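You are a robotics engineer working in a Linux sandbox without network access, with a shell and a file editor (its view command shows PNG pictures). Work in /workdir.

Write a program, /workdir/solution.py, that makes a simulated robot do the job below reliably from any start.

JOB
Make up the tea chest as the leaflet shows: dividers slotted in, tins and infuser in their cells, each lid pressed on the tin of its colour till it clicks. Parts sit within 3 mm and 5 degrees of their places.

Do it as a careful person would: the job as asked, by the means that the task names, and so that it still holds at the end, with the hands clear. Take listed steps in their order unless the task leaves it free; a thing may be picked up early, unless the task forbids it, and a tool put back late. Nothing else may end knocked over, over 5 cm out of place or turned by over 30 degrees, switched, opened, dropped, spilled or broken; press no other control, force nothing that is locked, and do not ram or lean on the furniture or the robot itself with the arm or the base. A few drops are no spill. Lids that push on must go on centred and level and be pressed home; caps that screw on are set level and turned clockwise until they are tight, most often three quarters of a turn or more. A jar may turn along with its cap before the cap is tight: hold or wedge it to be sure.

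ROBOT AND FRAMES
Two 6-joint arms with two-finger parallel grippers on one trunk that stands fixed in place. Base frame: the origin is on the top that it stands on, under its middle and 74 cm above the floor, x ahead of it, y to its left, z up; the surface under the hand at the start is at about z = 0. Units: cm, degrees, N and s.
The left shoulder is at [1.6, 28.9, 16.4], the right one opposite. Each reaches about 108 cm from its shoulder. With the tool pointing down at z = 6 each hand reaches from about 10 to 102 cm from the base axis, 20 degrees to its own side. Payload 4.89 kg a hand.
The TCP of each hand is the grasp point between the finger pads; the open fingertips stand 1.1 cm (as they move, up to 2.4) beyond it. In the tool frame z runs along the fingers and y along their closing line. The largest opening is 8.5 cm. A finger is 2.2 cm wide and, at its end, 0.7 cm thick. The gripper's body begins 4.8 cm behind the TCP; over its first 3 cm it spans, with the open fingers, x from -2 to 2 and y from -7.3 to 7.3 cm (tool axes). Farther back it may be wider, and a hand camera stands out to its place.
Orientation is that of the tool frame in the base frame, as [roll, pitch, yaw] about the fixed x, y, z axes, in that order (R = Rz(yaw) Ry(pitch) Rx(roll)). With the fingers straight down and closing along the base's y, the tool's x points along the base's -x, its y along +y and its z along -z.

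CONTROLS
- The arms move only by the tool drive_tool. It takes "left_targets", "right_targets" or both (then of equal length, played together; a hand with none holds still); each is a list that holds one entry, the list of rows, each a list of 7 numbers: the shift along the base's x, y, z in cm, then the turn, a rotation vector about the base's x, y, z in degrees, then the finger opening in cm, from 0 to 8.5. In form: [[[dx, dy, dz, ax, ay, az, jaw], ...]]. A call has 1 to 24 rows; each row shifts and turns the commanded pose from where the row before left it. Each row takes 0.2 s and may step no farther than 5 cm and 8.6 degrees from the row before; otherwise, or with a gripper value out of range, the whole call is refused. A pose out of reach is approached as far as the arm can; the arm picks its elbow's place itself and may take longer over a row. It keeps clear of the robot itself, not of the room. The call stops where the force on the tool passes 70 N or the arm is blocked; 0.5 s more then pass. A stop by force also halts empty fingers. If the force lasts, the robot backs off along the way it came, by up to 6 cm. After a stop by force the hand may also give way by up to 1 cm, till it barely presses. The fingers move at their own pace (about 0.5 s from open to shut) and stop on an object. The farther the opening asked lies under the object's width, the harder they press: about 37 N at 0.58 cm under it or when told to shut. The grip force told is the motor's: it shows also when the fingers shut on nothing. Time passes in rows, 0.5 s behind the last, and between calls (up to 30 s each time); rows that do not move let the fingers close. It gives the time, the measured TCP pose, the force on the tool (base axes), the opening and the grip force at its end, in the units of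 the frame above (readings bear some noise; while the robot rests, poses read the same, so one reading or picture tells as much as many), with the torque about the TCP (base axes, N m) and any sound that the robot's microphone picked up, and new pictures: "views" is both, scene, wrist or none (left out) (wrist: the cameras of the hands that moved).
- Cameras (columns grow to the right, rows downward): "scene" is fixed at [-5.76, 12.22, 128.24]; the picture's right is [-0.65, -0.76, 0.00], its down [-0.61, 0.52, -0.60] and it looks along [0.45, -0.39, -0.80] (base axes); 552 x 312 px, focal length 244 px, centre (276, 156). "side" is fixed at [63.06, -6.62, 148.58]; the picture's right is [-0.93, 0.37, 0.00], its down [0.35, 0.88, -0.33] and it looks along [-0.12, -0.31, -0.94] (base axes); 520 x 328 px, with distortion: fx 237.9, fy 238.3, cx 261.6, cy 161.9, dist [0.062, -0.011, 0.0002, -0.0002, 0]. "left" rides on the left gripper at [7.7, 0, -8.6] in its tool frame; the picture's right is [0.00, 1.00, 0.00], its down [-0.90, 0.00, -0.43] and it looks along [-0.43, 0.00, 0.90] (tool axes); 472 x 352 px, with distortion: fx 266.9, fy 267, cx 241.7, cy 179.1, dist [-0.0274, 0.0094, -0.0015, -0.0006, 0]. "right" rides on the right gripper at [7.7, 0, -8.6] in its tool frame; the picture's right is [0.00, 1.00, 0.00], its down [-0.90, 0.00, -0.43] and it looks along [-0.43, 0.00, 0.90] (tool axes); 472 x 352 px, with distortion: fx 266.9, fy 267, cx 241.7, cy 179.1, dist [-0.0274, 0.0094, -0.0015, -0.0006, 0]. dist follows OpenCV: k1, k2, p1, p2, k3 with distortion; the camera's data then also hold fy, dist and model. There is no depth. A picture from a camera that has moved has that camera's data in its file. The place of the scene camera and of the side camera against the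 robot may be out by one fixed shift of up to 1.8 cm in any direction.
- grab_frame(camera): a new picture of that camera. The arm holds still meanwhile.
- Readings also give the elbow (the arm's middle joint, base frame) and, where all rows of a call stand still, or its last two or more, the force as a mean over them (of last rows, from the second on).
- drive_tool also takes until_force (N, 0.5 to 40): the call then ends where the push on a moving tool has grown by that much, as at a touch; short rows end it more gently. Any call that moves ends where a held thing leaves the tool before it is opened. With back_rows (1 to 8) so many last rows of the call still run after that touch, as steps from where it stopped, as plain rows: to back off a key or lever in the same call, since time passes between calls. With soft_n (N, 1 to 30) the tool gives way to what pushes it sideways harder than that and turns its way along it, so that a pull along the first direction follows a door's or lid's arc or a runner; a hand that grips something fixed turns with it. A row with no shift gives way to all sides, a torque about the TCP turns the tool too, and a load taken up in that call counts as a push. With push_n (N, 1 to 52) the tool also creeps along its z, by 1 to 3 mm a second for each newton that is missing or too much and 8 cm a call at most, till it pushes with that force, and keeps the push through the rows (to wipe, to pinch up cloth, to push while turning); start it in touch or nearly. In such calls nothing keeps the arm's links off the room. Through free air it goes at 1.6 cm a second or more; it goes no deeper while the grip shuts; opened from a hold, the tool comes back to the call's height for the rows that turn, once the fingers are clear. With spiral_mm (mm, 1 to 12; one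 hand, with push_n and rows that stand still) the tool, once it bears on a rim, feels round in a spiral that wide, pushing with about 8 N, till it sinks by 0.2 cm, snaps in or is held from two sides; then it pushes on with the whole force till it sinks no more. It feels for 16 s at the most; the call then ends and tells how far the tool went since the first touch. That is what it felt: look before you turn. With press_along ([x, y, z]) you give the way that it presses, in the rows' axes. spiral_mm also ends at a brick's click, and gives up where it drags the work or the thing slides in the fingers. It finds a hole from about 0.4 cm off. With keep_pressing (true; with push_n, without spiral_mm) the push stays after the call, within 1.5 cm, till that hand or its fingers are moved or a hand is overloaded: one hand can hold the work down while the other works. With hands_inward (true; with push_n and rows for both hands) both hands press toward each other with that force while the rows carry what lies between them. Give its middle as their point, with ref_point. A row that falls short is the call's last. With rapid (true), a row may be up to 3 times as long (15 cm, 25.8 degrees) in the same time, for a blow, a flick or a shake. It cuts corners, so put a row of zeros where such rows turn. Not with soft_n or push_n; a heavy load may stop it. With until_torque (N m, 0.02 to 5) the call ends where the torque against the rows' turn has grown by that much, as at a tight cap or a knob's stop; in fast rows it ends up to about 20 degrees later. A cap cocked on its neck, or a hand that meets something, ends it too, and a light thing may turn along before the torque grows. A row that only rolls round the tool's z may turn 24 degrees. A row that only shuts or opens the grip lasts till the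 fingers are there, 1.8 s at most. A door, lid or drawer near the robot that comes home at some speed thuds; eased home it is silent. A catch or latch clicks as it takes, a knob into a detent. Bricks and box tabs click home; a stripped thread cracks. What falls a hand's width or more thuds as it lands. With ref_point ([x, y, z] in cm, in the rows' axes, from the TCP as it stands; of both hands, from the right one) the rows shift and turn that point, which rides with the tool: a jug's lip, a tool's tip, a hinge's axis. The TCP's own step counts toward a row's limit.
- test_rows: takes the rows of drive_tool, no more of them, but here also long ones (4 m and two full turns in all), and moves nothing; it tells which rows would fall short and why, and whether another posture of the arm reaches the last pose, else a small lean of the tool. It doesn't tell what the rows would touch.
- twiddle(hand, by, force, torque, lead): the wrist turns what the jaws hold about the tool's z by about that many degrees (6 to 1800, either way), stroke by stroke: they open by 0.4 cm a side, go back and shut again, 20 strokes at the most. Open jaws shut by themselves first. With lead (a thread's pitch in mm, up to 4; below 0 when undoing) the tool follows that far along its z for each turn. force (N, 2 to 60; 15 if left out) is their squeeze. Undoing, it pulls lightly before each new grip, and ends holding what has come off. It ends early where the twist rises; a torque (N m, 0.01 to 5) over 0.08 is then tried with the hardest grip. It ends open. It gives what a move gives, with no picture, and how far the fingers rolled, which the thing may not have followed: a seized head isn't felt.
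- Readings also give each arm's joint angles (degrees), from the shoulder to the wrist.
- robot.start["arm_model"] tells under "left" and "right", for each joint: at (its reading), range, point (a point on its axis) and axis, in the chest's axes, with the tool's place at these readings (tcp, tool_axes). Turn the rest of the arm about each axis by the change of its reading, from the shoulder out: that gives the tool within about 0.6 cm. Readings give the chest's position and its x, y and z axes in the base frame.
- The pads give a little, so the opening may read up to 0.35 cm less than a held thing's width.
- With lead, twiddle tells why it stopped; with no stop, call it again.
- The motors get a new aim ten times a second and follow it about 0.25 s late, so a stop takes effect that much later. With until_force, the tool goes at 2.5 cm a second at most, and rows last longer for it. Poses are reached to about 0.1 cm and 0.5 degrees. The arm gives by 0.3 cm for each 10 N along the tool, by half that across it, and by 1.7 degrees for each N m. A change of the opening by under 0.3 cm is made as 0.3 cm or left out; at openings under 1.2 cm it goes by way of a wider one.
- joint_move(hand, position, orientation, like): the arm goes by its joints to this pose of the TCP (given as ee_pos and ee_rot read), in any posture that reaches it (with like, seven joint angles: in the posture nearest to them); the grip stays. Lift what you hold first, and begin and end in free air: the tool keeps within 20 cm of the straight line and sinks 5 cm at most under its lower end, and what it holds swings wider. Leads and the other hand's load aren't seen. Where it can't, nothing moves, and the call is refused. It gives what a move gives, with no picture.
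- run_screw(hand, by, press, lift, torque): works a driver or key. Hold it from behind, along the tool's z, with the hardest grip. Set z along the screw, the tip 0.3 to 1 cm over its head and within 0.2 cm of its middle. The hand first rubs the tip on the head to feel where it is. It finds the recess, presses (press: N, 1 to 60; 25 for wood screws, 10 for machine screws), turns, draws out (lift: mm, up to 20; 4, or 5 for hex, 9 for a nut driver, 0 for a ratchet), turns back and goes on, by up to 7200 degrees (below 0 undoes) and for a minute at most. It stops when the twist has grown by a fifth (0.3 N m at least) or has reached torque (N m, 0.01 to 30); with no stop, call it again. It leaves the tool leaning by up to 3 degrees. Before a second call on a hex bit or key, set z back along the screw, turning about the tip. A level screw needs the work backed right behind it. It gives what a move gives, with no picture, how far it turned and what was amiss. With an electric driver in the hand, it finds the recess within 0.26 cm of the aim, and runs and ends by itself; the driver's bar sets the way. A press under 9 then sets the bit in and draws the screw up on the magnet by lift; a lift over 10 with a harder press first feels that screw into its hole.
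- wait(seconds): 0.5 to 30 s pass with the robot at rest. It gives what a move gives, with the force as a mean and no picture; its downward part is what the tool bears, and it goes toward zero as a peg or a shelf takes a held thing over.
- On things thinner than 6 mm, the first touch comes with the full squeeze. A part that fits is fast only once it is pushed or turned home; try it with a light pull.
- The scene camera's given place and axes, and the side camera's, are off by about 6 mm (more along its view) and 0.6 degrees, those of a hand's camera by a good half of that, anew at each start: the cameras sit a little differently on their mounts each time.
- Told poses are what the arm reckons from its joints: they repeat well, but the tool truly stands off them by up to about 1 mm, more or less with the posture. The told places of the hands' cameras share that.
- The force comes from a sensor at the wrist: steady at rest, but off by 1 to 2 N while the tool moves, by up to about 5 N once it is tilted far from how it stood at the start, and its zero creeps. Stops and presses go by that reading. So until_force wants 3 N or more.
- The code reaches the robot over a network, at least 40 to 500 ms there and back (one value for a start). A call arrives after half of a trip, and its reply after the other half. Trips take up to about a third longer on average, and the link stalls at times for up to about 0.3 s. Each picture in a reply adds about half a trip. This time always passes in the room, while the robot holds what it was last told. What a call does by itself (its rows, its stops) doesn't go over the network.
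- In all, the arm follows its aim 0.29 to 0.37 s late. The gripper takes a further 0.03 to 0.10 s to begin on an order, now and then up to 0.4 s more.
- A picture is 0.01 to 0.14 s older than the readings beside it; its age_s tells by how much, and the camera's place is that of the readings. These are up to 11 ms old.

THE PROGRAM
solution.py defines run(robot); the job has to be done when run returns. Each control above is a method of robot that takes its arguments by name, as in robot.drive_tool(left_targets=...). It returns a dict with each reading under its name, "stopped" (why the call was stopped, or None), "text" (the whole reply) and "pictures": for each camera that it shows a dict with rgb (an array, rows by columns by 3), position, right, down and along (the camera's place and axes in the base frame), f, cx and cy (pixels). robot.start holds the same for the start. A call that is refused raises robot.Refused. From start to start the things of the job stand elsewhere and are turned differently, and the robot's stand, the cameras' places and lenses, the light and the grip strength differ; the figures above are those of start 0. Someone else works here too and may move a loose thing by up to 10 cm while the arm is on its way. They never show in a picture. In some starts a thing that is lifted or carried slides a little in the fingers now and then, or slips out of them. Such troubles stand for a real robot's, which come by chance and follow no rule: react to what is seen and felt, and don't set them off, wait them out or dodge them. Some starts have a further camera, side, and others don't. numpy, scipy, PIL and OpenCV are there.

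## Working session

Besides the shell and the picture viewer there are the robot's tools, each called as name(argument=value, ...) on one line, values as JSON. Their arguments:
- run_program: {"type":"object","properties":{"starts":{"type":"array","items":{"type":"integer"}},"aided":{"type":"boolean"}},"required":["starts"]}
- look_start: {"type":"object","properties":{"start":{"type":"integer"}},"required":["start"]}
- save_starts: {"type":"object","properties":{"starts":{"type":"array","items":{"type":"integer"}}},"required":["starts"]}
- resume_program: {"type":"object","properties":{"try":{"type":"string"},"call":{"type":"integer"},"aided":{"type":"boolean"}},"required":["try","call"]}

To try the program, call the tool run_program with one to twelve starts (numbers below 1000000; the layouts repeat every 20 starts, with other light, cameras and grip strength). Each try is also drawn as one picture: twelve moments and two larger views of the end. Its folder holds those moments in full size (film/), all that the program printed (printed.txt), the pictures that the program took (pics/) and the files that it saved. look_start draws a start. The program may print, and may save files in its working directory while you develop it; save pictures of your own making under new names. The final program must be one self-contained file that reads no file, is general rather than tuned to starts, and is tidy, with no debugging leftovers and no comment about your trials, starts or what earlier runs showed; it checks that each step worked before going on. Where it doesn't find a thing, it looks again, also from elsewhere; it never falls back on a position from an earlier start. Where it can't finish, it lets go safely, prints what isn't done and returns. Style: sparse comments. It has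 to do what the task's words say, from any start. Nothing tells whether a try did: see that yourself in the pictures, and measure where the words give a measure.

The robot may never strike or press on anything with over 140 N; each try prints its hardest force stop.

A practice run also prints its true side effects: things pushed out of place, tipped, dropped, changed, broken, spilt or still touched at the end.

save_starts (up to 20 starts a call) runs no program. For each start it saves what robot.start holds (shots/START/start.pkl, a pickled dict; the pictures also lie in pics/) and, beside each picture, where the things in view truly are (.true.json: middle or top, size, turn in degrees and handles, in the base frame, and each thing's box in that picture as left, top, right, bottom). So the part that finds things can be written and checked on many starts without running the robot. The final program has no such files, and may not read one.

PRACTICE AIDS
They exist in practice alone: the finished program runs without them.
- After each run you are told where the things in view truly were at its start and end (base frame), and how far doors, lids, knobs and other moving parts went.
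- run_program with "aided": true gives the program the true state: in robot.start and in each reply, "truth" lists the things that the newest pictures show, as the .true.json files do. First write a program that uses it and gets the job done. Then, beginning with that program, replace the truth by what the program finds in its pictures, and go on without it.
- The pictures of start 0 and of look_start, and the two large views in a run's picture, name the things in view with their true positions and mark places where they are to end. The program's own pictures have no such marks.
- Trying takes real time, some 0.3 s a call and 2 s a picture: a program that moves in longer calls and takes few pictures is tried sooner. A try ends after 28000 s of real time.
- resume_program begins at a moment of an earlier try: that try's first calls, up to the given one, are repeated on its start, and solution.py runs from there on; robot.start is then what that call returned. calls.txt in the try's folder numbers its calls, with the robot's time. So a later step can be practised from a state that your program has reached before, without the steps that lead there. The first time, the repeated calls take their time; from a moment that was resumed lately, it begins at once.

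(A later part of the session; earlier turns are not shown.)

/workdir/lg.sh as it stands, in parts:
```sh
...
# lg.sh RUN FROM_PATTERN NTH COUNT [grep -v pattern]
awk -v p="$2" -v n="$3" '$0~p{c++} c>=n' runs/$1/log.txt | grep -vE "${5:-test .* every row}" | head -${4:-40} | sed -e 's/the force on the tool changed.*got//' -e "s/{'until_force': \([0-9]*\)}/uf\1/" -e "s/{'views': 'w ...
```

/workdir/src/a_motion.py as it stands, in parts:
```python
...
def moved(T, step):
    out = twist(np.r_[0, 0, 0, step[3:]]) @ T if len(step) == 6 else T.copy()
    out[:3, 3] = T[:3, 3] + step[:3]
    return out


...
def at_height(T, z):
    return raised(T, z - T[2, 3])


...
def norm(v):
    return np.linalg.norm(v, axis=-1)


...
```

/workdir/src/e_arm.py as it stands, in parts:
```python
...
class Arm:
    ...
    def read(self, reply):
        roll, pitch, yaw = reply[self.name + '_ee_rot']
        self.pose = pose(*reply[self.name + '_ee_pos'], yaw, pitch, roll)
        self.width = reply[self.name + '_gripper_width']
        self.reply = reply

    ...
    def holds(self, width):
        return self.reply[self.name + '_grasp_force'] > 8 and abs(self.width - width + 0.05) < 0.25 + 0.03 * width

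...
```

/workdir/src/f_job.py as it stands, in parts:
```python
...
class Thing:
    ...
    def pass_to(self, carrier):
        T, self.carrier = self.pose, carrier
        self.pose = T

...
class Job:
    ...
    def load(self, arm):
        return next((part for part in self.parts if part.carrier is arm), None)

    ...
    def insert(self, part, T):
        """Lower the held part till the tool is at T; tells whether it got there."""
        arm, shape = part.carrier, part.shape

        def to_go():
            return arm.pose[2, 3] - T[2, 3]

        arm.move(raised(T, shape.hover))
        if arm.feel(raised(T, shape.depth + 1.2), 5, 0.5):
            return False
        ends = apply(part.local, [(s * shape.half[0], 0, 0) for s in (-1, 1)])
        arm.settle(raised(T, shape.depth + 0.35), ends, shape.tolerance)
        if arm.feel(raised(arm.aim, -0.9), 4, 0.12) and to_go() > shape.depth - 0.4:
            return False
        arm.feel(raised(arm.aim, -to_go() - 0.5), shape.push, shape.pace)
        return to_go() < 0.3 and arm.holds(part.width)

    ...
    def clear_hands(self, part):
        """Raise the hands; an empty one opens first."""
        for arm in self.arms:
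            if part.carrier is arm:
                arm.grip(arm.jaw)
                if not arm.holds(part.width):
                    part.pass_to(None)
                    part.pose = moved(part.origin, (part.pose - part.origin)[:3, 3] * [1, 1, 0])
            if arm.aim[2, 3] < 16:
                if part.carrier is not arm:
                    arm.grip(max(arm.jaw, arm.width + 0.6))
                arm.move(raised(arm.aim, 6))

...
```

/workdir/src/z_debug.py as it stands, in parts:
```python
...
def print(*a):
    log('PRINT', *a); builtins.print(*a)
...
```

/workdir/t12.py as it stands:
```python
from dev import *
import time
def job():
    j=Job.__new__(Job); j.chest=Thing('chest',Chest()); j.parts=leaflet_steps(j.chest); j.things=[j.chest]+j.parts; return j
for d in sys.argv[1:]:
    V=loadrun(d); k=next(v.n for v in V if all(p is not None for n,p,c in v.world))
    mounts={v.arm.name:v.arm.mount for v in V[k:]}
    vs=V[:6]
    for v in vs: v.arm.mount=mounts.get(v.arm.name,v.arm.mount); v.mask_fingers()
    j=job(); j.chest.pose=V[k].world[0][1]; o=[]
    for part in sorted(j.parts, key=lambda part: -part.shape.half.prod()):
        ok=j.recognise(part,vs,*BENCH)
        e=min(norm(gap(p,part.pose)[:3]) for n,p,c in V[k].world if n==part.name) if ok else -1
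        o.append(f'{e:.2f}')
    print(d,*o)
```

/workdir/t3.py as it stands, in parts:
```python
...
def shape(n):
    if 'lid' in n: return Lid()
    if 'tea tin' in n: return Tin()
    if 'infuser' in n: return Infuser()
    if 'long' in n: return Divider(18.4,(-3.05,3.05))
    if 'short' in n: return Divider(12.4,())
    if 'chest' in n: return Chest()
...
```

```bash
cd /workdir; python - <<'EOF'
def sub(f,a,b,n=1):
    s=open(f).read(); assert s.count(a)>=1,(f,a); open(f,'w').write(s.replace(a,b) if n==0 else s.replace(a,b,n))
F='src/f_job.py'
sub(F,"""                    part.pass_to(None)
                    part.pose = moved(part.origin, (part.pose - part.origin)[:3, 3] * [1, 1, 0])
""","""                    over_place = norm((part.pose - part.place)[:2, 3]) < 1
                    part.pass_to(part.home if over_place else None)
                    part.pose = at_height(part.pose, (part.place if over_place else part.origin)[2, 3])
""")
sub(F,'''"""Raise the hands; an empty one opens first."""''','''"""Raise the hands; an empty one opens first. A part that has slipped out is taken to lie below."""''')
EOF
time python t12.py 014_start{0,1,4,5,9,15} 017_start{3,6,7,8,10} 023_start{2,11,12,13,14,16}
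```

```text
014_start0 0.00 0.00 0.00 0.00 0.00 0.00 0.03 0.00 0.00 0.00 0.00 0.00 0.00 0.00
014_start1 0.00 0.00 0.00 0.00 0.00 0.01 0.04 0.00 0.00 0.00 0.00 0.00 0.00 0.00
014_start4 0.00 0.00 0.00 0.00 0.00 0.00 0.01 0.00 0.00 0.00 0.00 0.00 0.00 0.00
014_start5 -1.00 0.26 -1.00 0.35 -1.00 0.03 0.02 0.07 0.01 0.06 0.00 0.03 0.02 0.02
014_start9 0.00 0.00 0.00 0.00 0.00 0.00 0.02 0.00 0.00 0.00 0.00 0.00 0.00 0.00
014_start15 0.00 0.00 0.00 0.00 0.00 0.00 0.05 0.00 0.00 0.00 0.00 0.00 0.00 0.00
017_start3 0.00 0.00 0.00 0.00 0.00 0.00 0.00 0.00 0.00 0.00 0.00 0.00 0.00 0.00
017_start6 0.00 0.00 0.00 0.00 0.00 0.00 0.00 0.00 0.00 0.00 0.00 0.00 0.00 0.02
017_start7 0.01 0.00 0.00 0.00 0.00 0.00 0.00 0.00 0.00 0.00 0.00 0.00 0.00 0.00
017_start8 0.00 0.00 0.00 0.00 0.00 0.00 0.00 0.00 0.00 0.00 0.00 0.00 0.00 0.00
017_start10 0.00 0.00 0.00 0.00 0.00 0.00 0.00 0.00 0.00 0.00 0.00 0.00 0.00 0.00
023_start2 0.00 0.00 0.00 0.00 0.00 0.05 0.00 0.00 0.00 0.00 0.00 0.00 0.00 0.00
023_start11 0.00 0.00 0.00 0.00 0.00 0.00 0.00 0.00 0.00 0.00 0.00 0.00 0.00 0.00
023_start12 0.00 0.00 0.00 0.00 0.00 0.00 0.00 0.00 0.00 0.00 0.00 0.00 0.00 0.00
023_start13 0.00 0.00 0.00 0.00 0.00 0.00 0.00 0.00 0.00 0.00 0.00 0.00 0.00 0.00
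023_start14 0.00 0.00 0.00 0.00 0.00 0.00 0.00 0.00 0.00 0.00 0.00 0.00 0.00 0.00
023_start16 0.00 0.00 0.00 0.00 0.00 0.00 0.00 0.00 0.00 0.00 0.00 0.00 0.00 0.00
real	9m23.295s
user	9m12.865s
sys	0m8.145s
```

```bash
cd /workdir; for r in 023_start2 023_start16 023_start13; do echo "=== $r"; grep -n "PRINT" runs/$r/log.txt | cut -c1-120 | head -12; done; grep -B22 -m1 "PRINT long divider" runs/023_start2/log.txt | grep -v "test " | sed -e 's/  */ /g' | cut -c1-200
```

```text
=== 023_start2
241:PRINT long divider: it did not go in
332:PRINT short divider: it did not go in
374:PRINT short divider: it did not go in
514:PRINT red tin: it did not go in
1025:PRINT The tea chest is made up.
=== 023_start16
223:PRINT long divider: it did not go in
524:PRINT red lid: it did not go in
916:PRINT The tea chest is made up.
=== 023_start13
701:PRINT yellow lid: it did not go in
826:PRINT infuser: stopped in row 6 (left hand): the held thing left the tool; the commanded pose is now the measured on
945:PRINT infuser: the infuser is not to be seen
1060:PRINT infuser: the infuser is not to be seen
1175:PRINT infuser: the infuser is not to be seen
1290:PRINT infuser: the infuser is not to be seen
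1405:PRINT infuser: the infuser is not to be seen
1520:PRINT infuser: the infuser is not to be seen
1635:PRINT infuser: the infuser is not to be seen
1750:PRINT infuser: the infuser is not to be seen
1865:PRINT infuser: the infuser is not to be seen
1980:PRINT infuser: the infuser is not to be seen
 #78 t222 r 24 [-5.99 14.2 8.46] -> [37.61 -9.44 15.01 21.2 19.1 -0.1 ] w 0.47 g 38.0 F [-0.4, 0.2, -0.5] M [-0.03, -0.08, 0.03] 
 #79 t226 r 14 [-4.23 10.02 0. ] -> [33.41 0.59 15.02 93.8 19.1 -0.1 ] w 0.47 g 38.0 F [-0.3, 0.4, -1.0] M [-0.09, -0.06, 0.01] 
 #80 t229 r 10 [ 0. -0.12 -4.59] {'until_force': 8} -> [33.43 0.47 10.38 93.8 19.1 -0.1 ] w 0.47 g 38.1 F [-0.2, 0.8, -1.2] M [-0.16, -0.03, 0.02] 
 #81 t230 r 2 [0. 0. 0.] {'views': 'wrist'} -> [33.44 0.48 10.4 93.8 19.1 -0.1 ] w 0.47 g 38.0 F [-0.2, 0.5, -0.8] M [-0.11, -0.03, 0.03] 
 view 20 ('truth-belief', array([ 0.02, -0.06, 0.11]), 'tilt', 0, [6.2, 10.3])
 fit Chest [20] [33.31 0.55 -0.05 93.86 0. 0. ] d [-0.03 -0.05 -0.01 0. 0. 0. ] share 0.85 seen 268
 fit Chest [20] [33.31 0.55 -0.05 93.85 0. 0. ] d [-0.03 -0.05 -0.01 0. 0. -0. ] share 0.85 seen 268
 fit Divider [20] [ 33.39 0.62 6.19 -86.17 -0. 0.09] d [ 0.01 -0.03 0. -0. -0. 0. ] share 0.96 seen 54
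 fit Divider [20] [ 33.39 0.62 6.19 -86.17 -0. 0.09] d [ 0.01 -0.03 0. -0. -0. 0. ] share 0.96 seen 54
 APPARENT long divider held [ 0.03 0.01 -0. 0.96]
 #82 t232 r 5 [-0.03 -0.05 -0.01] -> [33.43 0.48 10.4 93.8 19.1 -0.1 ] w 0.47 g 37.7 F [0.1, 0.6, -1.4] M [-0.15, 0.01, 0.02] 
 #83 t234 r 1 [-0.04 -0.07 -0.26] {'until_force': 5} -> [33.38 0.38 10.17 93.8 19.1 -0.1 ] w 0.47 g 38.5 F [-0.3, 1.2, -1.3] M [-0.23, -0.07, 0.02] 
 #84 t236 r 6 [ 0. 0. -0.85] -> [33.36 0.39 9.28 93.9 19.1 -0.1 ] w 0.47 g 38.1 F [0.3, 0.9, -0.7] M [-0.14, 0.01, 0.01] 
 #85 t238 r 6 [ 0.01 -0.01 0.02] -> [33.36 0.4 9.35 93.9 19.3 0.2 ] w 0.47 g 38.2 F [-0.6, 0.7, -1.3] M [-0.14, -0.1, 0.04] 
 #86 t240 r 6 [ 0.02 -0.01 -0.03] -> [33.39 0.37 9.31 94. 19.1 -0. ] w 0.47 g 37.6 F [-0.3, 0.9, -1.2] M [-0.16, -0.07, 0.02] 
 #87 t242 r 6 [-0.01 0. -0. ] -> [33.41 0.34 9.32 93.9 19. -0.1 ] w 0.47 g 37.4 F [-0.3, 1.2, -1.5] M [-0.22, -0.06, 0.04] 
 #88 t244 r 6 [-0.03 0.02 -0.01] -> [33.37 0.41 9.33 93.9 18.9 -0.1 ] w 0.47 g 37.9 F [-0.8, 0.6, -1.6] M [-0.15, -0.12, 0.07] 
 #89 t246 r 6 [ 0. -0.04 -0.02] -> [33.34 0.33 9.3 93.7 19.2 0.1 ] w 0.47 g 38.2 F [0.1, 0.8, -1.5] M [-0.17, -0.02, 0.02] 
 #90 t248 r 6 [0.03 0.04 0.01] -> [33.38 0.38 9.32 94.1 19.1 0. ] w 0.47 g 37.8 F [-1.0, 0.8, -1.4] M [-0.17, -0.16, 0.06] 
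 settled in 7 miss [[0.039, -0.001, -0.01], [-0.039, -0.006, -0.01]] [ 0. 0. -0.24]
 #91 t250 r 8 [ 0. 0. -0.9] {'until_force': 4} -> [33.39 0.4 8.88 94.1 19.4 0. ] w 0.47 g 37.9 F [-0.2, 1.2, 0.5] M [-0.3, -0.05, 0.01] stopped in row 7 (right hand): the force on the tool changed by 
PRINT long divider: it did not go in
```

```bash
cd /workdir; python - <<'EOF'
import json,glob
for s in (2,16):
    d=json.load(open(glob.glob(f'shots/{s}/pics/*scene.true.json')[0]))
    print([ (t['centre'],t['yaw']) for t in (d if isinstance(d,list) else d.get('things',d)) if 'wooden' in t['name']])
EOF
sed -n '241,560p' runs/023_start2/log.txt | grep -E "^[A-Z]|until_force': (4|12|10|20)\}|settled|APPARENT|fit Chest|view .*truth|fit Divider.* held" | sed -e 's/  */ /g' -e "s/{'until_force': \([0-9]*\)}/uf\1/" -e 's/stopped in.*/STOP/' | cut -c1-170 | uniq | head -120
```

```text
[([33.4, 0.5, 2.4], 94.0)]
[([29.9, -0.9, 2.4], -16.0)]
PRINT long divider: it did not go in
RECOVER long divider
LEVEL long divider
 view 21 ('truth-belief', array([0.09, 0.03, 0.1 ]), 'tilt', 0, [9.3, 13.3])
 fit Chest [21] [33.31 0.53 -0.05 93.85 0. 0. ] d [-0. -0.02 0. 0. 0. -0.01] share 0.84 seen 280
 fit Chest [21] [33.31 0.53 -0.05 93.84 0. 0. ] d [-0. -0.02 0. 0. 0. -0.01] share 0.84 seen 280
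 #100 t270 r 18 [ 0. 0. -4.5] uf20 -> [39.69 0.82 8.95 93.6 18.9 -0. ] w 0.47 g 38.2 F [-0.3, 1.1, 0.1] M [-0.21, -0.09, 0.05] STOP
 view 22 ('truth-belief', array([ 0.04, -0. , 0.02]), 'tilt', 0, [5.7, 9.7])
 APPARENT long divider held [-0. 0. -0. 0.98]
PUT long divider
 view 23 ('truth-belief', array([0.11, 0.07, 0.05]), 'tilt', 0, [6.3, 10.3])
 fit Chest [23] [33.31 0.51 -0.05 93.75 0. 0. ] d [-0. -0.02 -0. 0. 0. -0.09] share 0.84 seen 266
 fit Chest [23] [33.31 0.51 -0.05 93.76 0. 0. ] d [-0. -0.02 -0. 0. 0. -0.09] share 0.84 seen 266
 APPARENT long divider held [ 0. -0. 0. 0.95]
 settled in 5 miss [[-0.015, -0.009, 0.08], [-0.019, -0.01, 0.016]] [ 0.21 -0.08 -0.01]
 #114 t297 r 8 [ 0. 0. -0.9] uf4 -> [33.4 0.34 8.36 93.8 19.1 0.1 ] w 0.47 g 37.8 F [-0.2, 0.6, -1.5] M [-0.15, -0.03, 0.04] 
 #115 t302 r 20 [ 0. 0. -3.91] uf12 -> [33.38 0.34 4.94 93.9 19. 0.1 ] w 0.47 g 38.3 F [-0.9, 1.0, 0.0] M [-0.1, -0.12, 0.06] STOP
 APPARENT long divider CHECK [-0. 0.03 0. 0.95]
PICK short divider
 view 26 ('truth-belief', array([-0.07, -0.06, 0. ]), 'tilt', 0, [0.8, 4.8])
 APPARENT short divider held [-0.01 -0. 0. 0.94]
PUT short divider
 view 27 ('truth-belief', array([-0.03, -0.13, -0.01]), 'tilt', 0, [6.3, 10.3])
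 fit Chest [27] [33.35 0.59 -0.06 93.81 0. 0. ] d [ 0.04 0.08 -0.01 0. 0. 0.06] share 0.86 seen 296
 APPARENT short divider held [-0. 0. -0. 0.85]
 settled in 2 miss [[-0.002, 0.023, -0.056], [-0.002, 0.021, -0.056]] [-0.1 -0.01 0.01]
 #136 t345 r 8 [ 0. 0. -0.9] uf4 -> [31.3 -2.69 9.01 3.8 0.1 0.1 ] w 0.47 g 37.8 F [-0.4, 1.2, 0.5] M [-0.16, -0.08, 0.01] STOP
PRINT short divider: it did not go in
RECOVER short divider
LEVEL short divider
 view 28 ('truth-belief', array([ 0.05, -0.15, 0.05]), 'tilt', 0, [9.3, 13.3])
 fit Chest [28] [33.32 0.62 -0.05 93.78 0. 0. ] d [-0.03 0.03 0.01 0. 0. -0.03] share 0.88 seen 370
 fit Chest [28] [33.32 0.62 -0.05 93.78 0. 0. ] d [-0.03 0.03 0.01 0. 0. -0.03] share 0.87 seen 370
 #143 t359 r 19 [-0.05 -0.03 -4.52] uf20 -> [31.75 -8.9 9.02 3.8 0. -0.4 ] w 0.47 g 37.7 F [-0.2, 1.4, 1.7] M [-0.15, -0.06, 0.01] STOP
 view 29 ('truth-belief', array([-0. , -0.07, 0.12]), 'tilt', 1, [5.7, 9.8])
 APPARENT short divider held [-0. -0. -0. 0.83]
PUT short divider
 view 30 ('truth-belief', array([ 0.01, -0.11, 0.05]), 'tilt', 0, [6.3, 10.4])
 fit Chest [30] [33.35 0.59 -0.06 93.86 0. 0. ] d [ 0.03 -0.03 -0.01 0. 0. 0.08] share 0.86 seen 298
 APPARENT short divider held [-0. 0. -0. 0.84]
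 settled in 1 miss [[-0.014, 0.019, 0.009], [-0.013, 0.006, 0.03]] [0.09 0.11 0.06]
 #153 t375 r 8 [ 0. 0. -0.9] uf4 -> [31.29 -2.65 9.02 3.8 0. -0.5 ] w 0.47 g 37.6 F [-0.8, 0.4, 1.0] M [-0.07, -0.11, 0.01] STOP
PRINT short divider: it did not go in
RECOVER short divider
LEVEL short divider
 view 31 ('truth-belief', array([ 0.01, -0.16, 0.1 ]), 'tilt', 1, [9.3, 13.3])
 fit Chest [31] [33.35 0.61 -0.06 93.82 0. 0. ] d [ 0. 0.02 -0. 0. 0. -0.04] share 0.87 seen 368
 #160 t388 r 18 [ 0.02 -0. -4.49] uf20 -> [31.71 -8.89 9.01 3.8 0. -0.3 ] w 0.47 g 38.1 F [-0.5, 0.6, 1.9] M [-0.09, -0.11, 0.01] STOP
 view 32 ('truth-belief', array([ 0.02, -0.1 , 0.11]), 'tilt', 0, [5.7, 9.8])
 APPARENT short divider held [ 0. 0. -0. 0.84]
PUT short divider
 view 33 ('truth-belief', array([-0.01, -0.12, 0.04]), 'tilt', 0, [6.3, 10.3])
 fit Chest [33] [33.35 0.6 -0.05 93.79 0. 0. ] d [-0. -0.01 0.01 0. 0. -0.04] share 0.86 seen 296
 fit Chest [33] [33.35 0.6 -0.05 93.79 0. 0. ] d [-0.01 -0.01 0.01 0. 0. -0.03] share 0.86 seen 296
 APPARENT short divider held [-0. 0. -0. 0.84]
 settled in 5 miss [[-0.015, -0.027, 0.005], [-0.018, 0.02, -0.017]] [-0.09 -0.11 -0.22]
 #174 t414 r 8 [ 0. 0. -0.9] uf4 -> [31.2 -2.62 8.47 4. 0.1 -0.2 ] w 0.47 g 38.0 F [-0.6, 1.0, -0.1] M [-0.16, -0.12, 0.03] 
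 #175 t419 r 20 [ 0. 0. -3.95] uf12 -> [31.24 -2.6 5.03 4. 0. -0.2 ] w 0.47 g 37.8 F [-0.7, 1.5, 0.8] M [-0.2, -0.15, 0.01] STOP
 APPARENT short divider CHECK [-0. -0.01 0. 0.97]
PICK short divider
 view 36 ('truth-belief', array([-0.09, -0.09, -0. ]), 'tilt', 0, [0.8, 4.8])
 APPARENT short divider held [ 0.01 -0. -0. 0.94]
PUT short divider
 view 37 ('truth-belief', array([ 0.05, -0.08, 0.03]), 'tilt', 0, [6.2, 10.3])
 fit Chest [37] [33.34 0.61 -0.04 93.72 0. 0. ] d [-0.01 0.01 0.01 0. 0. -0.07] share 0.84 seen 314
 fit Chest [37] [33.34 0.61 -0.04 93.71 0. 0. ] d [-0.01 0.01 0.01 0. 0. -0.07] share 0.84 seen 314
 APPARENT short divider held [0.01 0. 0. 0.89]
 settled in 8 miss [[0.012, -0.022, 0.038], [0.013, -0.025, 0.038]] [-0.2 -0.01 0.02]
 #201 t473 r 8 [ 0. 0. -0.9] uf4 -> [30.87 3.44 8.61 3.7 -0.1 0.2 ] w 0.47 g 37.7 F [-1.5, 0.7, 0.1] M [-0.1, -0.24, 0.0] 
 #202 t478 r 21 [ 0. 0. -4.03] uf12 -> [30.9 3.45 5.12 3.8 -0.2 0.2 ] w 0.47 g 38.3 F [-1.3, 1.5, 1.2] M [-0.18, -0.25, 0.03] STOP
 APPARENT short divider CHECK [ 0. -0. 0. 0.97]
PICK red tin
 view 40 ('truth-belief', array([-0.03, -0. , 0.04]), 'tilt', 0, [2.0, 9.5])
 APPARENT red tin held [-0.06 -0.01 0.1 0.72]
PUT red tin
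 view 41 ('truth-belief', array([0.02, 0. , 0.01]), 'tilt', 0, [10.1, 17.7])
 fit Chest [41] [33.35 0.5 -0.02 93.69 0. 0. ] d [ 0.01 -0.11 0.02 0. 0. -0.02] share 0.82 seen 190
 APPARENT red tin held [-0.05 0.01 -0.02 0.68]
 settled in 2 miss [[0.02, 0.008, -0.004], [0.047, 0.01, -0.014]] [ 0.12 -0.29 0.29]
 #225 t528 l 8 [ 0. 0. -0.9] uf4 -> [ 30.66 -5.78 10.81 -86.6 -0.2 -0.3 ] w 5.33 g 39.5 F [0.1, 0.3, -0.3] M [-0.04, 0.01, 0.02] 
 #226 t533 l 21 [ 0. 0. -4.02] uf10 -> [ 30.66 -5.83 7.64 -86.6 -0.1 -0.1 ] w 5.29 g 40.4 F [-0.7, 0.1, 1.2] M [-0.06, -0.09, 0.02] STOP
PRINT red tin: it did not go in
RECOVER red tin
SET_DOWN red tin
PICK red tin
 view 43 ('truth-belief', array([-0.02, 0.06, 0.04]), 'tilt', 0, [2.0, 9.5])
 APPARENT red tin held [-0.05 -0.01 0.09 0.75]
PUT red tin
 view 44 ('truth-belief', array([0.03, 0.06, 0.01]), 'tilt', 0, [10.2, 17.7])
 fit Chest [44] [33.37 0.5 -0.01 93.65 0. 0. ] d [ 0.02 0. 0.01 0. 0. -0.04] share 0.78 seen 195
 APPARENT red tin held [-0.04 0.01 -0.01 0.68]
 settled in 2 miss [[0.01, -0.02, -0.004], [0.006, -0.02, -0.004]] [ 0.01 -0.1 -0.05]
 #250 t587 l 8 [ 0. 0. -0.9] uf4 -> [ 30.73 -5.78 10.77 -86.3 0. -0.1 ] w 5.33 g 40.0 F [-0.3, 0.3, -0.6] M [-0.04, -0.05, 0.02] 
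 #251 t592 l 20 [ 0. 0. -3.94] uf10 -> [ 30.75 -5.78 7.34 -86.3 0.1 -0.1 ] w 5.33 g 40.6 F [-0.1, -0.1, 1.0] M [-0.03, -0.05, 0.03] STOP
```

```bash
cd /workdir; python - <<'EOF'
def sub(f,a,b,n=1):
    s=open(f).read(); assert s.count(a)>=1,(f,a); open(f,'w').write(s.replace(a,b) if n==0 else s.replace(a,b,n))
sub('src/f_job.py',"return to_go() < 0.3 and arm.holds(part.width)","return to_go() < 0.22 + 0.1 * shape.depth and arm.holds(part.width)")
EOF
grep -B6 -A3 "PICK purple tin" runs/023_start13/log.txt | cut -c1-150
```

```text
  #283 t656 l 6 [0. 0. 6.]  -> [ 27.58  -9.01  13.38 -65.3    0.2    0.  ] w 5.73 g 0.1 F [-0.7, -0.4, 0.2] M [0.03, -0.16, -0.06]  
  #284 t658 l 2 [0. 0. 0.] {'views': 'wrist'} -> [ 27.57  -9.01  13.36 -65.3    0.2    0.  ] w 8.31 g 0.0 F [-0.5, -0.5, 0.1] M [0.06, -0.12, -0.06]  
  view 55
    fit Tin [55]  [27.54 -8.98  0.92 24.7   0.   -0.  ] d [-0.09  0.05  0.12 -0.   -0.    0.  ] share 0.73 seen 110
    fit Tin [55]  [27.54 -8.97  0.92 24.7   0.   -0.  ] d [-0.09  0.05  0.12 -0.   -0.    0.  ] share 0.74 seen 110
    APPARENT yellow tin CHECK [ 0.02 -0.06 -0.14  0.74]
PICK purple tin
  #285 test left every row is in reach
  #286 t663 l 18 [-2.81 40.54  0.75]  -> [ 24.76  31.47  14.09 -17.3    9.8   -0.1 ] w 7.8 g 0.0 F [-0.5, -0.4, 0.9] M [0.04, -0.14, -0.03]  
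  #287 t664 l 2 [0. 0. 0.] {'views': 'wrist'} -> [ 24.77  31.47  14.1  -17.3    9.8    0.  ] w 7.8 g 0.0 F [-0.4, -0.4, 1.0] M [0.04, -0.12, -0.03]  
```

```bash
cd /workdir; python rb.py 023_start13 55 "p = next(q for q in job.parts if q.name == 'purple tin')
lay(job, p, 42, 46, 0, 200)
persist(p.name, lambda again: job.install(p, True), 5)
p = job.parts[-1]
lay(job, p, 62, 48, 0, 100)
persist(p.name, lambda again: job.install(p, True), 5)"
```

```text
(no output)
```

resume_program(try="023_start13", call=284, aided=true)

```text
start 13: the program ran to its end; ended at 1687 s after 477 calls; force stops 0; side effects: tin purple is still touched; picture: runs/029_start13/film.png
truly, at the start (base frame, cm): wooden tea chest middle [31.9, -3.7, 2.4], turned 25.0 degrees; long divider middle [46.3, -28.5, 2.8], turned -93.0 degrees; short divider middle [35.3, -27.9, 2.8], turned -93.0 degrees; short divider middle [40.8, -28.2, 2.8], turned -93.0 degrees; red tea tin middle [21.6, 22.0, 5.8], turned -107.0 degrees; blue tea tin middle [33.2, 28.9, 5.8], turned -107.0 degrees; green tea tin middle [38.8, 16.6, 5.8], turned -107.0 degrees; yellow tea tin middle [30.2, 19.3, 5.8], turned -107.0 degrees; purple tea tin middle [24.6, 31.6, 5.8], turned -107.0 degrees; tea infuser middle [41.8, 26.2, 5.5], turned -107.0 degrees; red tin lid middle [29.7, -35.1, 2.8], turned -93.0 degrees; blue tin lid middle [24.4, -23.4, 2.8], turned -93.0 degrees; green tin lid middle [30.6, -20.1, 2.8], turned -93.0 degrees; yellow tin lid middle [23.9, -31.0, 2.8], turned -93.0 degrees; purple tin lid middle [30.1, -27.6, 2.8], turned -93.0 degrees; tea chest leaflet middle [64.7, 7.6, 13.3], turned -96.0 degrees
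truly, at the end (base frame, cm): wooden tea chest middle [31.9, -3.7, 2.4], turned 25.0 degrees; long divider middle [31.9, -3.7, 2.8], turned -155.0 degrees; short divider middle [29.1, -5.0, 2.8], turned -65.0 degrees; short divider middle [34.7, -2.4, 2.8], turned -65.0 degrees; red tea tin middle [25.1, -3.4, 4.6], turned -155.0 degrees; blue tea tin middle [30.6, -0.9, 4.6], turned -65.0 degrees; green tea tin middle [36.2, 1.6, 4.6], turned -65.0 degrees; yellow tea tin middle [27.6, -8.9, 4.6], turned -155.0 degrees; purple tea tin middle [39.0, -4.4, 7.4], turned -155.0 degrees; tea infuser middle [41.8, 26.2, 5.5], turned -107.0 degrees; red tin lid middle [25.1, -3.4, 8.2], turned -38.0 degrees; blue tin lid middle [30.6, -0.9, 8.2], turned -68.0 degrees; green tin lid middle [36.2, 1.6, 8.2], turned -68.0 degrees; yellow tin lid middle [23.9, -31.0, 2.8], turned -93.0 degrees; purple tin lid middle [30.1, -27.6, 2.8], turned -93.0 degrees; divider board middle [35.3, -27.9, 1.0], turned -93.0 degrees
purple tin: it has fallen over and must be stood up first
purple tin: stopped in row 6 (left hand): the held thing left the tool; the commanded pose is now the measured one
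purple tin: it is not where it seems to be
purple tin: it is not where it seems to be
purple tin: it did not go in
le "solution.py", line 1109, in persist
    raise Trouble(f'{name}: given up')
<run_path>.Trouble: purple tin: given up
```

```bash
cd /workdir; awk '/^RECOVER/{c++} c>=1' runs/029_start13/log.txt | grep -vE "test .* every row" | sed -e 's/the force on the tool changed.*got//' -e 's/  */ /g' -e 's/ M \[[^]]*\]//' -e "s/'size[^]]*\], //" | awk '!/^ #[0-9]+ t[0-9]+ [lr] / || /stopped|HEARD|\[0. 0. 0.\] ->/' | grep -v "^ view [0-9]*$" | awk '/fit/{ if ($(NF-2)+0 < 0.45) next } {print}' | uniq | cut -c1-165 | head -150
```

```text
RECOVER purple tin
 #20 t701 l 3 [0. 0. 0.] -> [ 41.31 44.97 12.82 60. -40.3 -0.2 ] w 8.19 g 0.0 F [0.1, -2.2, 1.6] 
RECOGNISE purple tin 
 fit Tin [2, 3, 4, 5, 6, 7] [41.62 45.47 0. 71.88 0. 0. ] d [0.12 0.35 0. 0. 0. 7.85] share 0.49 seen 83
 fit Tin [2, 3, 4, 5, 6, 7] [ 40.77 43.48 2.65 0. 90. -73.68] d [ 0.64 1.24 -0. 0. 0. 7.87] share 0.56 seen 59
 fit Tin [2, 3, 4, 5, 6, 7] [ 43.77 49.28 2.65 0. 90. 118.54] d [ 0.57 0.2 -0. -0. 0. -4.35] share 0.68 seen 174
FIND purple tin
RECOGNISE purple tin 
 fit Tin [10, 11, 12, 13, 14, 15] [41.6 44.71 2. 60.19 0. 0. ] d [ 0.1 0.08 -0. 0. 0. 2.9 ] share 0.47 seen 84
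 fit Tin [10, 11, 12, 13, 14, 15] [ 40.7 42.5 4.65 0. 90. -65.35] d [ 0.75 0.8 -0. 0. -0. 2.4 ] share 0.57 seen 74
 fit Tin [10, 11, 12, 13, 14, 15] [ 43.5 48.27 4.65 0. 90. 116.19] d [ 0.13 -0.11 -0. 0. 0. 0.86] share 0.51 seen 188
 fit Tin [10, 11, 12, 13, 14, 15] [41.98 45.93 0. 56.77 0. 0. ] d [ 0.36 0.68 0. 0. 0. -0.52] share 0.70 seen 93
 fit Tin [10, 11, 12, 13, 14, 15] [ 40.06 42.94 2.65 0. 90. -58.97] d [ 0.52 0.9 0. 0. 0. -1.12] share 0.56 seen 94
 fit Tin [10, 11, 12, 13, 14, 15] [ 43.82 49.22 2.65 0. 90. 120.45] d [ 0.54 0.69 -0. 0. 0. -0.54] share 0.73 seen 190
 fit Tin [10, 11, 12, 13, 14, 15] [ 40.55 43.65 2.65 0. 90. -59.78] d [ 0.6 -0.29 -0. 0. 0. -3.16] share 0.70 seen 80
RECOGNISE infuser 
 fit Infuser [2, 3, 4, 5, 6, 7] [41.86 26.19 2. 0. 0. 0. ] d [ 0.23 -0.07 0. 0. 0. 0. ] share 0.64 seen 257
 fit Infuser [2, 3, 4, 5, 6, 7] [ 54.76 -12.37 2.65 0. 90. -84.14] d [ 0.32 0.37 -0. 0. 0. 1.02] share 0.47 seen 263
 fit Infuser [2, 3, 4, 5, 6, 7] [55.34 -6.07 2.65 0. 90. 94.82] d [ 0.07 -0.28 -0. 0. 0. 2.07] share 0.52 seen 251
 fit Infuser [2, 3, 4, 5, 6, 7] [ 55.36 -6.61 2.65 0. 90. -83.93] d [ 0.74 0.02 -0. 0. -0. -2.16] share 0.47 seen 264
RECOGNISE yellow lid 
 fit Lid [2, 3, 4, 5, 6, 7] [ 23.91 -31. 2. 0. 0. 0. ] d [-0.07 0.02 -0. 0. 0. 0. ] share 0.79 seen 389
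 fit Lid [2, 3, 4, 5, 6, 7] [55.66 1.29 2. 0. 0. 0. ] d [-0.19 -0.18 -0. 0. 0. 0. ] share 0.55 seen 248
 fit Lid [2, 3, 4, 5, 6, 7] [56.04 1.48 -0. 0. 0. 0. ] d [ 0.07 0.01 -0. 0. 0. 0. ] share 0.52 seen 270
RECOGNISE purple lid 
 fit Lid [2, 3, 4, 5, 6, 7] [ 30.14 -27.6 2. 0. 0. 0. ] d [ 0.04 -0.07 0. 0. 0. 0. ] share 0.80 seen 380
 fit Lid [2, 3, 4, 5, 6, 7] [54.35 -4.47 2. 0. 0. 0. ] d [-0. 0.05 0. 0. 0. 0. ] share 0.57 seen 292
PICK purple tin
FIND purple tin
RECOGNISE purple tin 
 fit Tin [17, 18] [ 44.33 50.92 4.65 0. 90. 120.21] d [-0.06 0.32 0. 0. 0. -0.3 ] share 0.47 seen 191
 fit Tin [17, 18] [41.86 46.18 -0. 55.28 0. 0. ] d [-0.13 -0.13 -0. 0. 0. -5.38] share 0.45 seen 223
 fit Tin [17, 18] [ 40.13 42.9 2.65 0. 90. -59.8 ] d [ 0.11 0.18 -0. 0. 0. -0.28] share 0.67 seen 184
 fit Tin [17, 18] [ 43.79 49.19 2.65 0. 90. 120.12] d [ 0.03 -0.03 -0. 0. 0. -0.2 ] share 0.76 seen 192
 fit Tin [17, 18] [ 44.84 50.93 2.65 0. 90. 120.57] d [-0.05 -0.17 -0. 0. 0. -0.65] share 0.55 seen 189
 fit Tin [19] [ 40.17 42.99 2.64 0. 90. -59.63] d [ 0.04 0.09 -0. 0. 0. -0.18] share 0.57 seen 97
 fit Tin [19] [ 40.08 42.83 2.64 0. 90. -59.72] d [-0.05 -0.06 -0. 0. 0. -0.09] share 0.68 seen 82
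 #83 t845 l 3 [0. 0. 0.] -> [42.65 47.24 3.68 59.6 48.1 -0.1 ] w 5.31 g 37.3 F [-0.8, 0.2, -0.6] 
 view 20 ('truth-belief', array([-0.07, -0.07, 0.06]), 'tilt', 90, [0.0, 5.3])
 fit Tin [20] [ 40.1 42.82 2.64 -30.2 89.93 -89.97] d [ 0.02 -0.01 0. -0. -0. 0. ] share 0.50 seen 55
 fit Tin [20] [ 40.09 42.8 2.59 -30.2 89.93 -89.97] d [-0.01 -0.02 -0.05 0. 0. 0. ] share 0.52 seen 56
 fit Tin [20] [ 40.16 42.8 2.31 -30.2 89.93 -89.97] d [ 0.06 -0.02 -0.33 0. 0. 0. ] share 0.48 seen 54
 APPARENT purple tin held [ 0.02 -0.01 0.06 0.52]
 TILTED {'name': 'purple tea tin', 'centre': [41.9, 46.0, 4.2], 'yaw': -30.0, 'tilt': 90, 'foot_top_z': [1.6, 6.9]}
PRINT purple tin: it has fallen over and must be stood up first
RECOVER purple tin
 #86 t850 l 3 [0. 0. 0.] -> [42.65 47.2 5.26 59.6 48.1 -0.1 ] w 5.31 g 37.2 F [-0.1, 0.3, -2.2] 
 #87 t851 l 6 [0. 0. 6.] -> [42.61 47.16 11.24 59.6 47.6 -0.2 ] w 4.56 g 0.1 F [-0.8, 0.4, -1.4] stopped in row 6 (left hand): the held thing left the tool; the comm
 TILTED {'name': 'purple tea tin', 'centre': [41.5, 47.6, 2.7], 'yaw': -42.0, 'tilt': 90, 'foot_top_z': [0.0, 5.3]}
PRINT purple tin: stopped in row 6 (left hand): the held thing left the tool; the commanded pose is now the measured one
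RECOVER purple tin
 #88 t853 l 3 [0. 0. 0.] -> [42.61 47.16 11.23 59.6 47.7 -0.2 ] w 4.56 g 0.1 F [-0.8, 0.2, -1.4] 
 #89 t854 l 3 [0. 0. 0.] -> [42.61 47.16 11.22 59.6 47.7 -0.2 ] w 5.16 g 0.1 F [-0.6, 0.3, -1.3] 
RECOGNISE purple tin 
FIND purple tin
RECOGNISE purple tin 
 fit Tin [27, 28] [ 46.16 44.46 4.65 0. 90. -137.32] d [ 0.05 -0.03 0. 0. 0. -0.02] share 0.46 seen 190
 fit Tin [27, 28] [41.47 47.54 0. 48.41 0. 0. ] d [-0.09 -0.08 0. 0. 0. 1.23] share 0.50 seen 253
 fit Tin [27, 28] [ 39.13 44.92 2.65 0. 90. -48.24] d [ 0.14 0.2 0. 0. 0. -0.4 ] share 0.63 seen 187
 fit Tin [27, 28] [ 43.98 50.34 2.65 0. 90. 131.97] d [ 0.03 -0.01 0. -0. -0. -0.61] share 0.70 seen 191
 fit Tin [27, 28] [ 40.5 46.47 2.65 0. 90. -48.05] d [ 0.01 0. -0. -0. -0. -0.6 ] share 0.48 seen 187
 fit Tin [27, 28] [ 45.39 51.92 2.65 0. 90. 131.8 ] d [-0.06 -0.17 -0. 0. 0. -0.45] share 0.60 seen 201
RECOGNISE purple tin 
 fit Tin [29, 30, 31, 32, 33, 34] [41.54 45.94 2. 48.87 0. 0. ] d [ 0.16 0.19 -0. 0. 0. 1.69] share 0.58 seen 91
 fit Tin [29, 30, 31, 32, 33, 34] [ 44.08 49.2 4.65 0. 90. 131.62] d [ 0.82 0.48 -0. -0. -0. -0.26] share 0.60 seen 178
 fit Tin [29, 30, 31, 32, 33, 34] [ 39.58 44.15 4.65 0. 90. -48.28] d [-0.12 -0.44 -0. 0. 0. -3.22] share 0.73 seen 80
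 fit Tin [29, 30, 31, 32, 33, 34] [ 45.18 49.85 4.65 0. 90. 139.95] d [ 0.81 -0.62 0. 0. 0. -11.45] share 0.50 seen 137
 fit Tin [29, 30, 31, 32, 33, 34] [41.54 46.67 0. 47.79 0. 0. ] d [0.04 0.04 0. 0. 0. 3.97] share 0.58 seen 103
 fit Tin [29, 30, 31, 32, 33, 34] [ 39.71 45.57 2.65 0. 90. -47.88] d [1.04 0.85 0. 0. 0. 2.1 ] share 0.76 seen 83
 fit Tin [29, 30, 31, 32, 33, 34] [ 44.05 50.38 2.65 0. 90. 131.96] d [0.15 0.29 0. 0. 0. 2.26] share 0.76 seen 180
 fit Tin [29, 30, 31, 32, 33, 34] [ 43.54 43.18 2.65 0. 90. -123.1 ] d [-0.11 0.57 0. 0. 0. -8.52] share 0.53 seen 130
 fit Tin [29, 30, 31, 32, 33, 34] [ 45.8 45.54 2.65 0. 90. -138.63] d [-0.37 0.16 -0. 0. 0. -1.58] share 0.50 seen 107
RECOGNISE infuser 
 fit Infuser [21, 22, 23, 24, 25, 26] [41.79 26.2 2. 0. 0. 0. ] d [-0.09 0.07 0. 0. 0. 0. ] share 0.64 seen 255
 fit Infuser [21, 22, 23, 24, 25, 26] [ 54.66 -12.41 2.65 0. 90. -83.58] d [ 0.22 0.33 -0. 0. 0. 0.46] share 0.45 seen 263
 fit Infuser [21, 22, 23, 24, 25, 26] [55.3 -6.19 2.65 0. 90. 95.39] d [ 0.02 -0.4 -0. -0. 0. 1.49] share 0.48 seen 254
 fit Infuser [21, 22, 23, 24, 25, 26] [ 55.3 -6.6 2.65 0. 90. -83.71] d [ 0.8 0.03 -0. 0. 0. -2.37] share 0.47 seen 265
RECOGNISE yellow lid 
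 fit Lid [21, 22, 23, 24, 25, 26] [ 23.9 -31. 2. 0. 0. 0. ] d [0.05 0.02 0. 0. 0. 0. ] share 0.77 seen 389
 fit Lid [21, 22, 23, 24, 25, 26] [55.62 1.35 2. 0. 0. 0. ] d [-0.23 -0.12 0. 0. 0. 0. ] share 0.56 seen 252
 fit Lid [21, 22, 23, 24, 25, 26] [55.96 1.47 -0. 0. 0. 0. ] d [-0.01 -0.01 -0. 0. 0. 0. ] share 0.50 seen 274
RECOGNISE purple lid 
 fit Lid [21, 22, 23, 24, 25, 26] [ 30.11 -27.58 2. 0. 0. 0. ] d [ 0.01 -0.06 0. 0. 0. 0. ] share 0.78 seen 380
 fit Lid [21, 22, 23, 24, 25, 26] [54.72 -4.52 2. 0. 0. 0. ] d [0.24 0.01 0. 0. 0. 0. ] share 0.53 seen 284
PICK purple tin
 fit Tin [35] [41.61 46.75 0. 48.14 0. 0. ] d [0.07 0.08 0. 0. 0. 0.35] share 0.45 seen 125
 fit Tin [35] [41.61 46.75 0. 48.25 0. 0. ] d [0.07 0.09 0. 0. 0. 0.47] share 0.46 seen 125
FIND purple tin
RECOGNISE purple tin 
 fit Tin [36, 37] [41.33 47.81 -0. 48.15 0. 0. ] d [-0.22 0.01 -0. 0. 0. 0.97] share 0.49 seen 228
 fit Tin [36, 37] [ 39.08 44.9 2.65 0. 90. -48.1 ] d [ 0.1 0.14 -0. -0. -0. -0.55] share 0.60 seen 181
 fit Tin [36, 37] [ 43.96 50.33 2.65 0. 90. 131.92] d [ 0.03 -0.06 -0. 0. 0. -0.56] share 0.66 seen 188
 fit Tin [36, 37] [ 45.34 51.92 2.65 0. 90. 131.51] d [-0.09 -0.22 -0. 0. 0. -0.15] share 0.46 seen 189
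RECOGNISE purple tin 
 fit Tin [38, 39, 40, 41, 42, 43] [41.22 46.1 2. 48.79 0. 0. ] d [ 0.09 0.1 -0. 0. 0. 1.61] share 0.60 seen 93
 fit Tin [38, 39, 40, 41, 42, 43] [ 38.9 43.34 4.65 0. 90. -49.07] d [ 0.47 0.25 -0. 0. 0. 0.43] share 0.51 seen 88
 fit Tin [38, 39, 40, 41, 42, 43] [ 44.1 49.25 4.65 0. 90. 131.63] d [ 0.71 0.52 -0. 0. 0. -0.27] share 0.59 seen 178
 fit Tin [38, 39, 40, 41, 42, 43] [ 39.55 44.13 4.65 0. 90. -48.46] d [-0.27 -0.47 -0. -0. -0. -3.04] share 0.71 seen 80
 fit Tin [38, 39, 40, 41, 42, 43] [ 45.17 49.84 4.65 0. 90. 140.15] d [ 0.68 -0.63 0. -0. -0. -11.65] share 0.52 seen 132
 fit Tin [38, 39, 40, 41, 42, 43] [41.48 46.97 -0. 40.56 0. 0. ] d [ 0.23 0.21 -0. 0. 0. -3.25] share 0.58 seen 100
 fit Tin [38, 39, 40, 41, 42, 43] [ 39.71 45.59 2.65 0. 90. -48.15] d [1.04 0.87 0. 0. 0. 2.37] share 0.77 seen 80
 fit Tin [38, 39, 40, 41, 42, 43] [ 44.06 50.4 2.65 0. 90. 132.16] d [0.16 0.31 0. 0. 0. 2.06] share 0.75 seen 178
 fit Tin [38, 39, 40, 41, 42, 43] [ 43.75 43.39 2.65 0. 90. -125.95] d [-0.13 0.91 0. 0. -0. -2.81] share 0.54 seen 128
 fit Tin [44] [41.17 46.27 2. 48.26 0. 0. ] d [-0.05 0.16 -0. 0. 0. -0.53] share 0.47 seen 125
FIND purple tin
RECOGNISE purple tin 
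 fit Tin [45, 46] [ 45.14 52.44 4.65 0. 90. 130.65] d [-0.23 0.49 0. 0. 0. 3.57] share 0.45 seen 190
 fit Tin [45, 46] [41.32 47.75 -0. 48.42 0. 0. ] d [-0.15 0.02 -0. 0. 0. 1.24] share 0.53 seen 228
 fit Tin [45, 46] [ 39.09 44.88 2.65 0. 90. -48.25] d [ 0.07 0.19 -0. -0. 0. -0.39] share 0.63 seen 184
 fit Tin [45, 46] [ 43.95 50.32 2.65 0. 90. 131.76] d [-0.03 -0. -0. 0. 0. -0.4 ] share 0.68 seen 190
 fit Tin [45, 46] [ 45.32 51.86 2.65 0. 90. 131.66] d [-0.04 -0.21 -0. 0. 0. -0.3 ] share 0.52 seen 189
RECOGNISE purple tin 
 fit Tin [47, 48, 49, 50, 51, 52] [41.49 45.88 2. 49.64 0. 0. ] d [ 0.24 0.25 -0. 0. 0. -0.91] share 0.58 seen 89
 fit Tin [47, 48, 49, 50, 51, 52] [ 38.92 43.29 4.65 0. 90. -49.2 ] d [ 0.24 -0.18 -0. 0. 0. 0.55] share 0.51 seen 88
 fit Tin [47, 48, 49, 50, 51, 52] [ 44.08 49.18 4.65 0. 90. 131.7 ] d [ 0.45 0.09 -0. -0. -0. -0.34] share 0.58 seen 178
 fit Tin [47, 48, 49, 50, 51, 52] [41.48 46.77 -0. 40.15 0. 0. ] d [ 0.11 0.15 -0. 0. 0. -3.66] share 0.59 seen 102
 fit Tin [47, 48, 49, 50, 51, 52] [ 39.7 45.52 2.65 0. 90. -48.07] d [ 0.77 1.43 0. -0. -0. -0.57] share 0.77 seen 82
 fit Tin [47, 48, 49, 50, 51, 52] [ 44.02 50.34 2.65 0. 90. 131.83] d [ 0.14 0.61 -0. -0. -0. -0.47] share 0.77 seen 180
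 fit Tin [47, 48, 49, 50, 51, 52] [ 45.68 45.41 2.65 0. 90. -138.22] d [-0.36 -0.1 -0. 0. 0. -1.98] share 0.49 seen 105
FIND purple tin
RECOGNISE purple tin 
 fit Tin [54, 55] [41.33 47.78 -0. 48.18 0. 0. ] d [-0.15 0. -0. 0. 0. 1. ] share 0.50 seen 225
 fit Tin [54, 55] [ 39.07 44.88 2.65 0. 90. -48.22] d [ 0.04 0.14 -0. -0. -0. -0.42] share 0.60 seen 180
 fit Tin [54, 55] [ 43.96 50.32 2.65 0. 90. 132.06] d [-0.04 -0.05 -0. 0. 0. -0.7 ] share 0.67 seen 188
 fit Tin [54, 55] [ 45.55 52. 2.65 0. 90. 132.8 ] d [ 0.18 -0.12 -0. 0. 0. -1.44] share 0.45 seen 189
RECOGNISE purple tin 
 fit Tin [56, 57, 58, 59, 60, 61] [41.24 46.08 2. 48.88 0. 0. ] d [ 0.11 0.08 -0. 0. 0. 1.7 ] share 0.61 seen 92
 fit Tin [56, 57, 58, 59, 60, 61] [ 38.89 43.35 4.65 0. 90. -48.57] d [ 0.46 0.38 -0. -0. -0. -0.07] share 0.55 seen 87
 fit Tin [56, 57, 58, 59, 60, 61] [ 44.09 49.21 4.65 0. 90. 131.7 ] d [ 0.7 0.61 -0. 0. 0. -0.34] share 0.60 seen 177
 fit Tin [56, 57, 58, 59, 60, 61] [ 39.57 44.14 4.65 0. 90. -48.43] d [-0.13 -0.46 -0. -0. -0. -3.07] share 0.72 seen 78
 fit Tin [56, 57, 58, 59, 60, 61] [ 45.04 50.01 4.65 0. 90. 138.92] d [ 0.67 -0.45 0. 0. 0. -10.43] share 0.49 seen 128
 fit Tin [56, 57, 58, 59, 60, 61] [41.51 46.89 0. 40.06 0. 0. ] d [ 0.13 0.14 0. 0. 0. -3.75] share 0.61 seen 98
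 fit Tin [56, 57, 58, 59, 60, 61] [ 39.31 45.1 2.65 0. 90. -48.26] d [ 0.64 0.5 0. 0. -0. 2.48] share 0.63 seen 85
 fit Tin [56, 57, 58, 59, 60, 61] [ 44.07 50.39 2.65 0. 90. 131.9 ] d [0.17 0.42 0. 0. 0. 2.32] share 0.75 seen 180
 fit Tin [56, 57, 58, 59, 60, 61] [ 43.26 42.85 2.65 0. 90. -119.23] d [-0.62 0.49 -0. 0. 0. -9.53] share 0.47 seen 130
 fit Tin [62] [41.21 46.23 2. 48.17 0. 0. ] d [-0.03 0.15 0. 0. 0. -0.71] share 0.48 seen 125
FIND purple tin
RECOGNISE purple tin 
 fit Tin [63, 64] [41.33 47.72 -0. 48.21 0. 0. ] d [-0.16 0.02 -0. 0. 0. 1.02] share 0.52 seen 227
 fit Tin [63, 64] [ 39.1 44.85 2.65 0. 90. -48.25] d [ 0.06 0.05 -0. 0. 0. -0.39] share 0.61 seen 183
 fit Tin [63, 64] [ 43.97 50.3 2.65 0. 90. 131.84] d [-0.03 -0.13 -0. 0. 0. -0.48] share 0.67 seen 189
 fit Tin [63, 64] [ 45.36 51.8 2.65 0. 90. 132.28] d [-0.01 -0.25 -0. 0. 0. -0.92] share 0.50 seen 189
RECOGNISE purple tin 
 fit Tin [65, 66, 67, 68, 69, 70] [41.57 45.96 2. 48.12 0. 0. ] d [ 0.19 0.21 -0. 0. 0. 0.93] share 0.56 seen 90
 fit Tin [65, 66, 67, 68, 69, 70] [ 38.9 43.31 4.65 0. 90. -48.84] d [ 0.47 0.22 -0. 0. 0. 0.2 ] share 0.54 seen 87
 fit Tin [65, 66, 67, 68, 69, 70] [ 44.12 49.23 4.65 0. 90. 131.75] d [ 0.74 0.5 -0. -0. -0. -0.39] share 0.61 seen 176
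 fit Tin [65, 66, 67, 68, 69, 70] [ 39.55 44.12 4.65 0. 90. -48.12] d [-0.27 -0.48 -0. 0. 0. -3.39] share 0.71 seen 79
 fit Tin [65, 66, 67, 68, 69, 70] [ 44.85 50.16 4.65 0. 90. 136.42] d [ 0.36 -0.31 0. -0. -0. -7.92] share 0.47 seen 127
 fit Tin [65, 66, 67, 68, 69, 70] [41.53 47.12 -0. 48.1 0. 0. ] d [ 0.28 0.37 -0. 0. 0. 4.29] share 0.61 seen 100
 fit Tin [65, 66, 67, 68, 69, 70] [ 39.17 44.91 2.65 0. 90. -48.29] d [0.51 0.32 0. 0. 0. 2.51] share 0.60 seen 88
```

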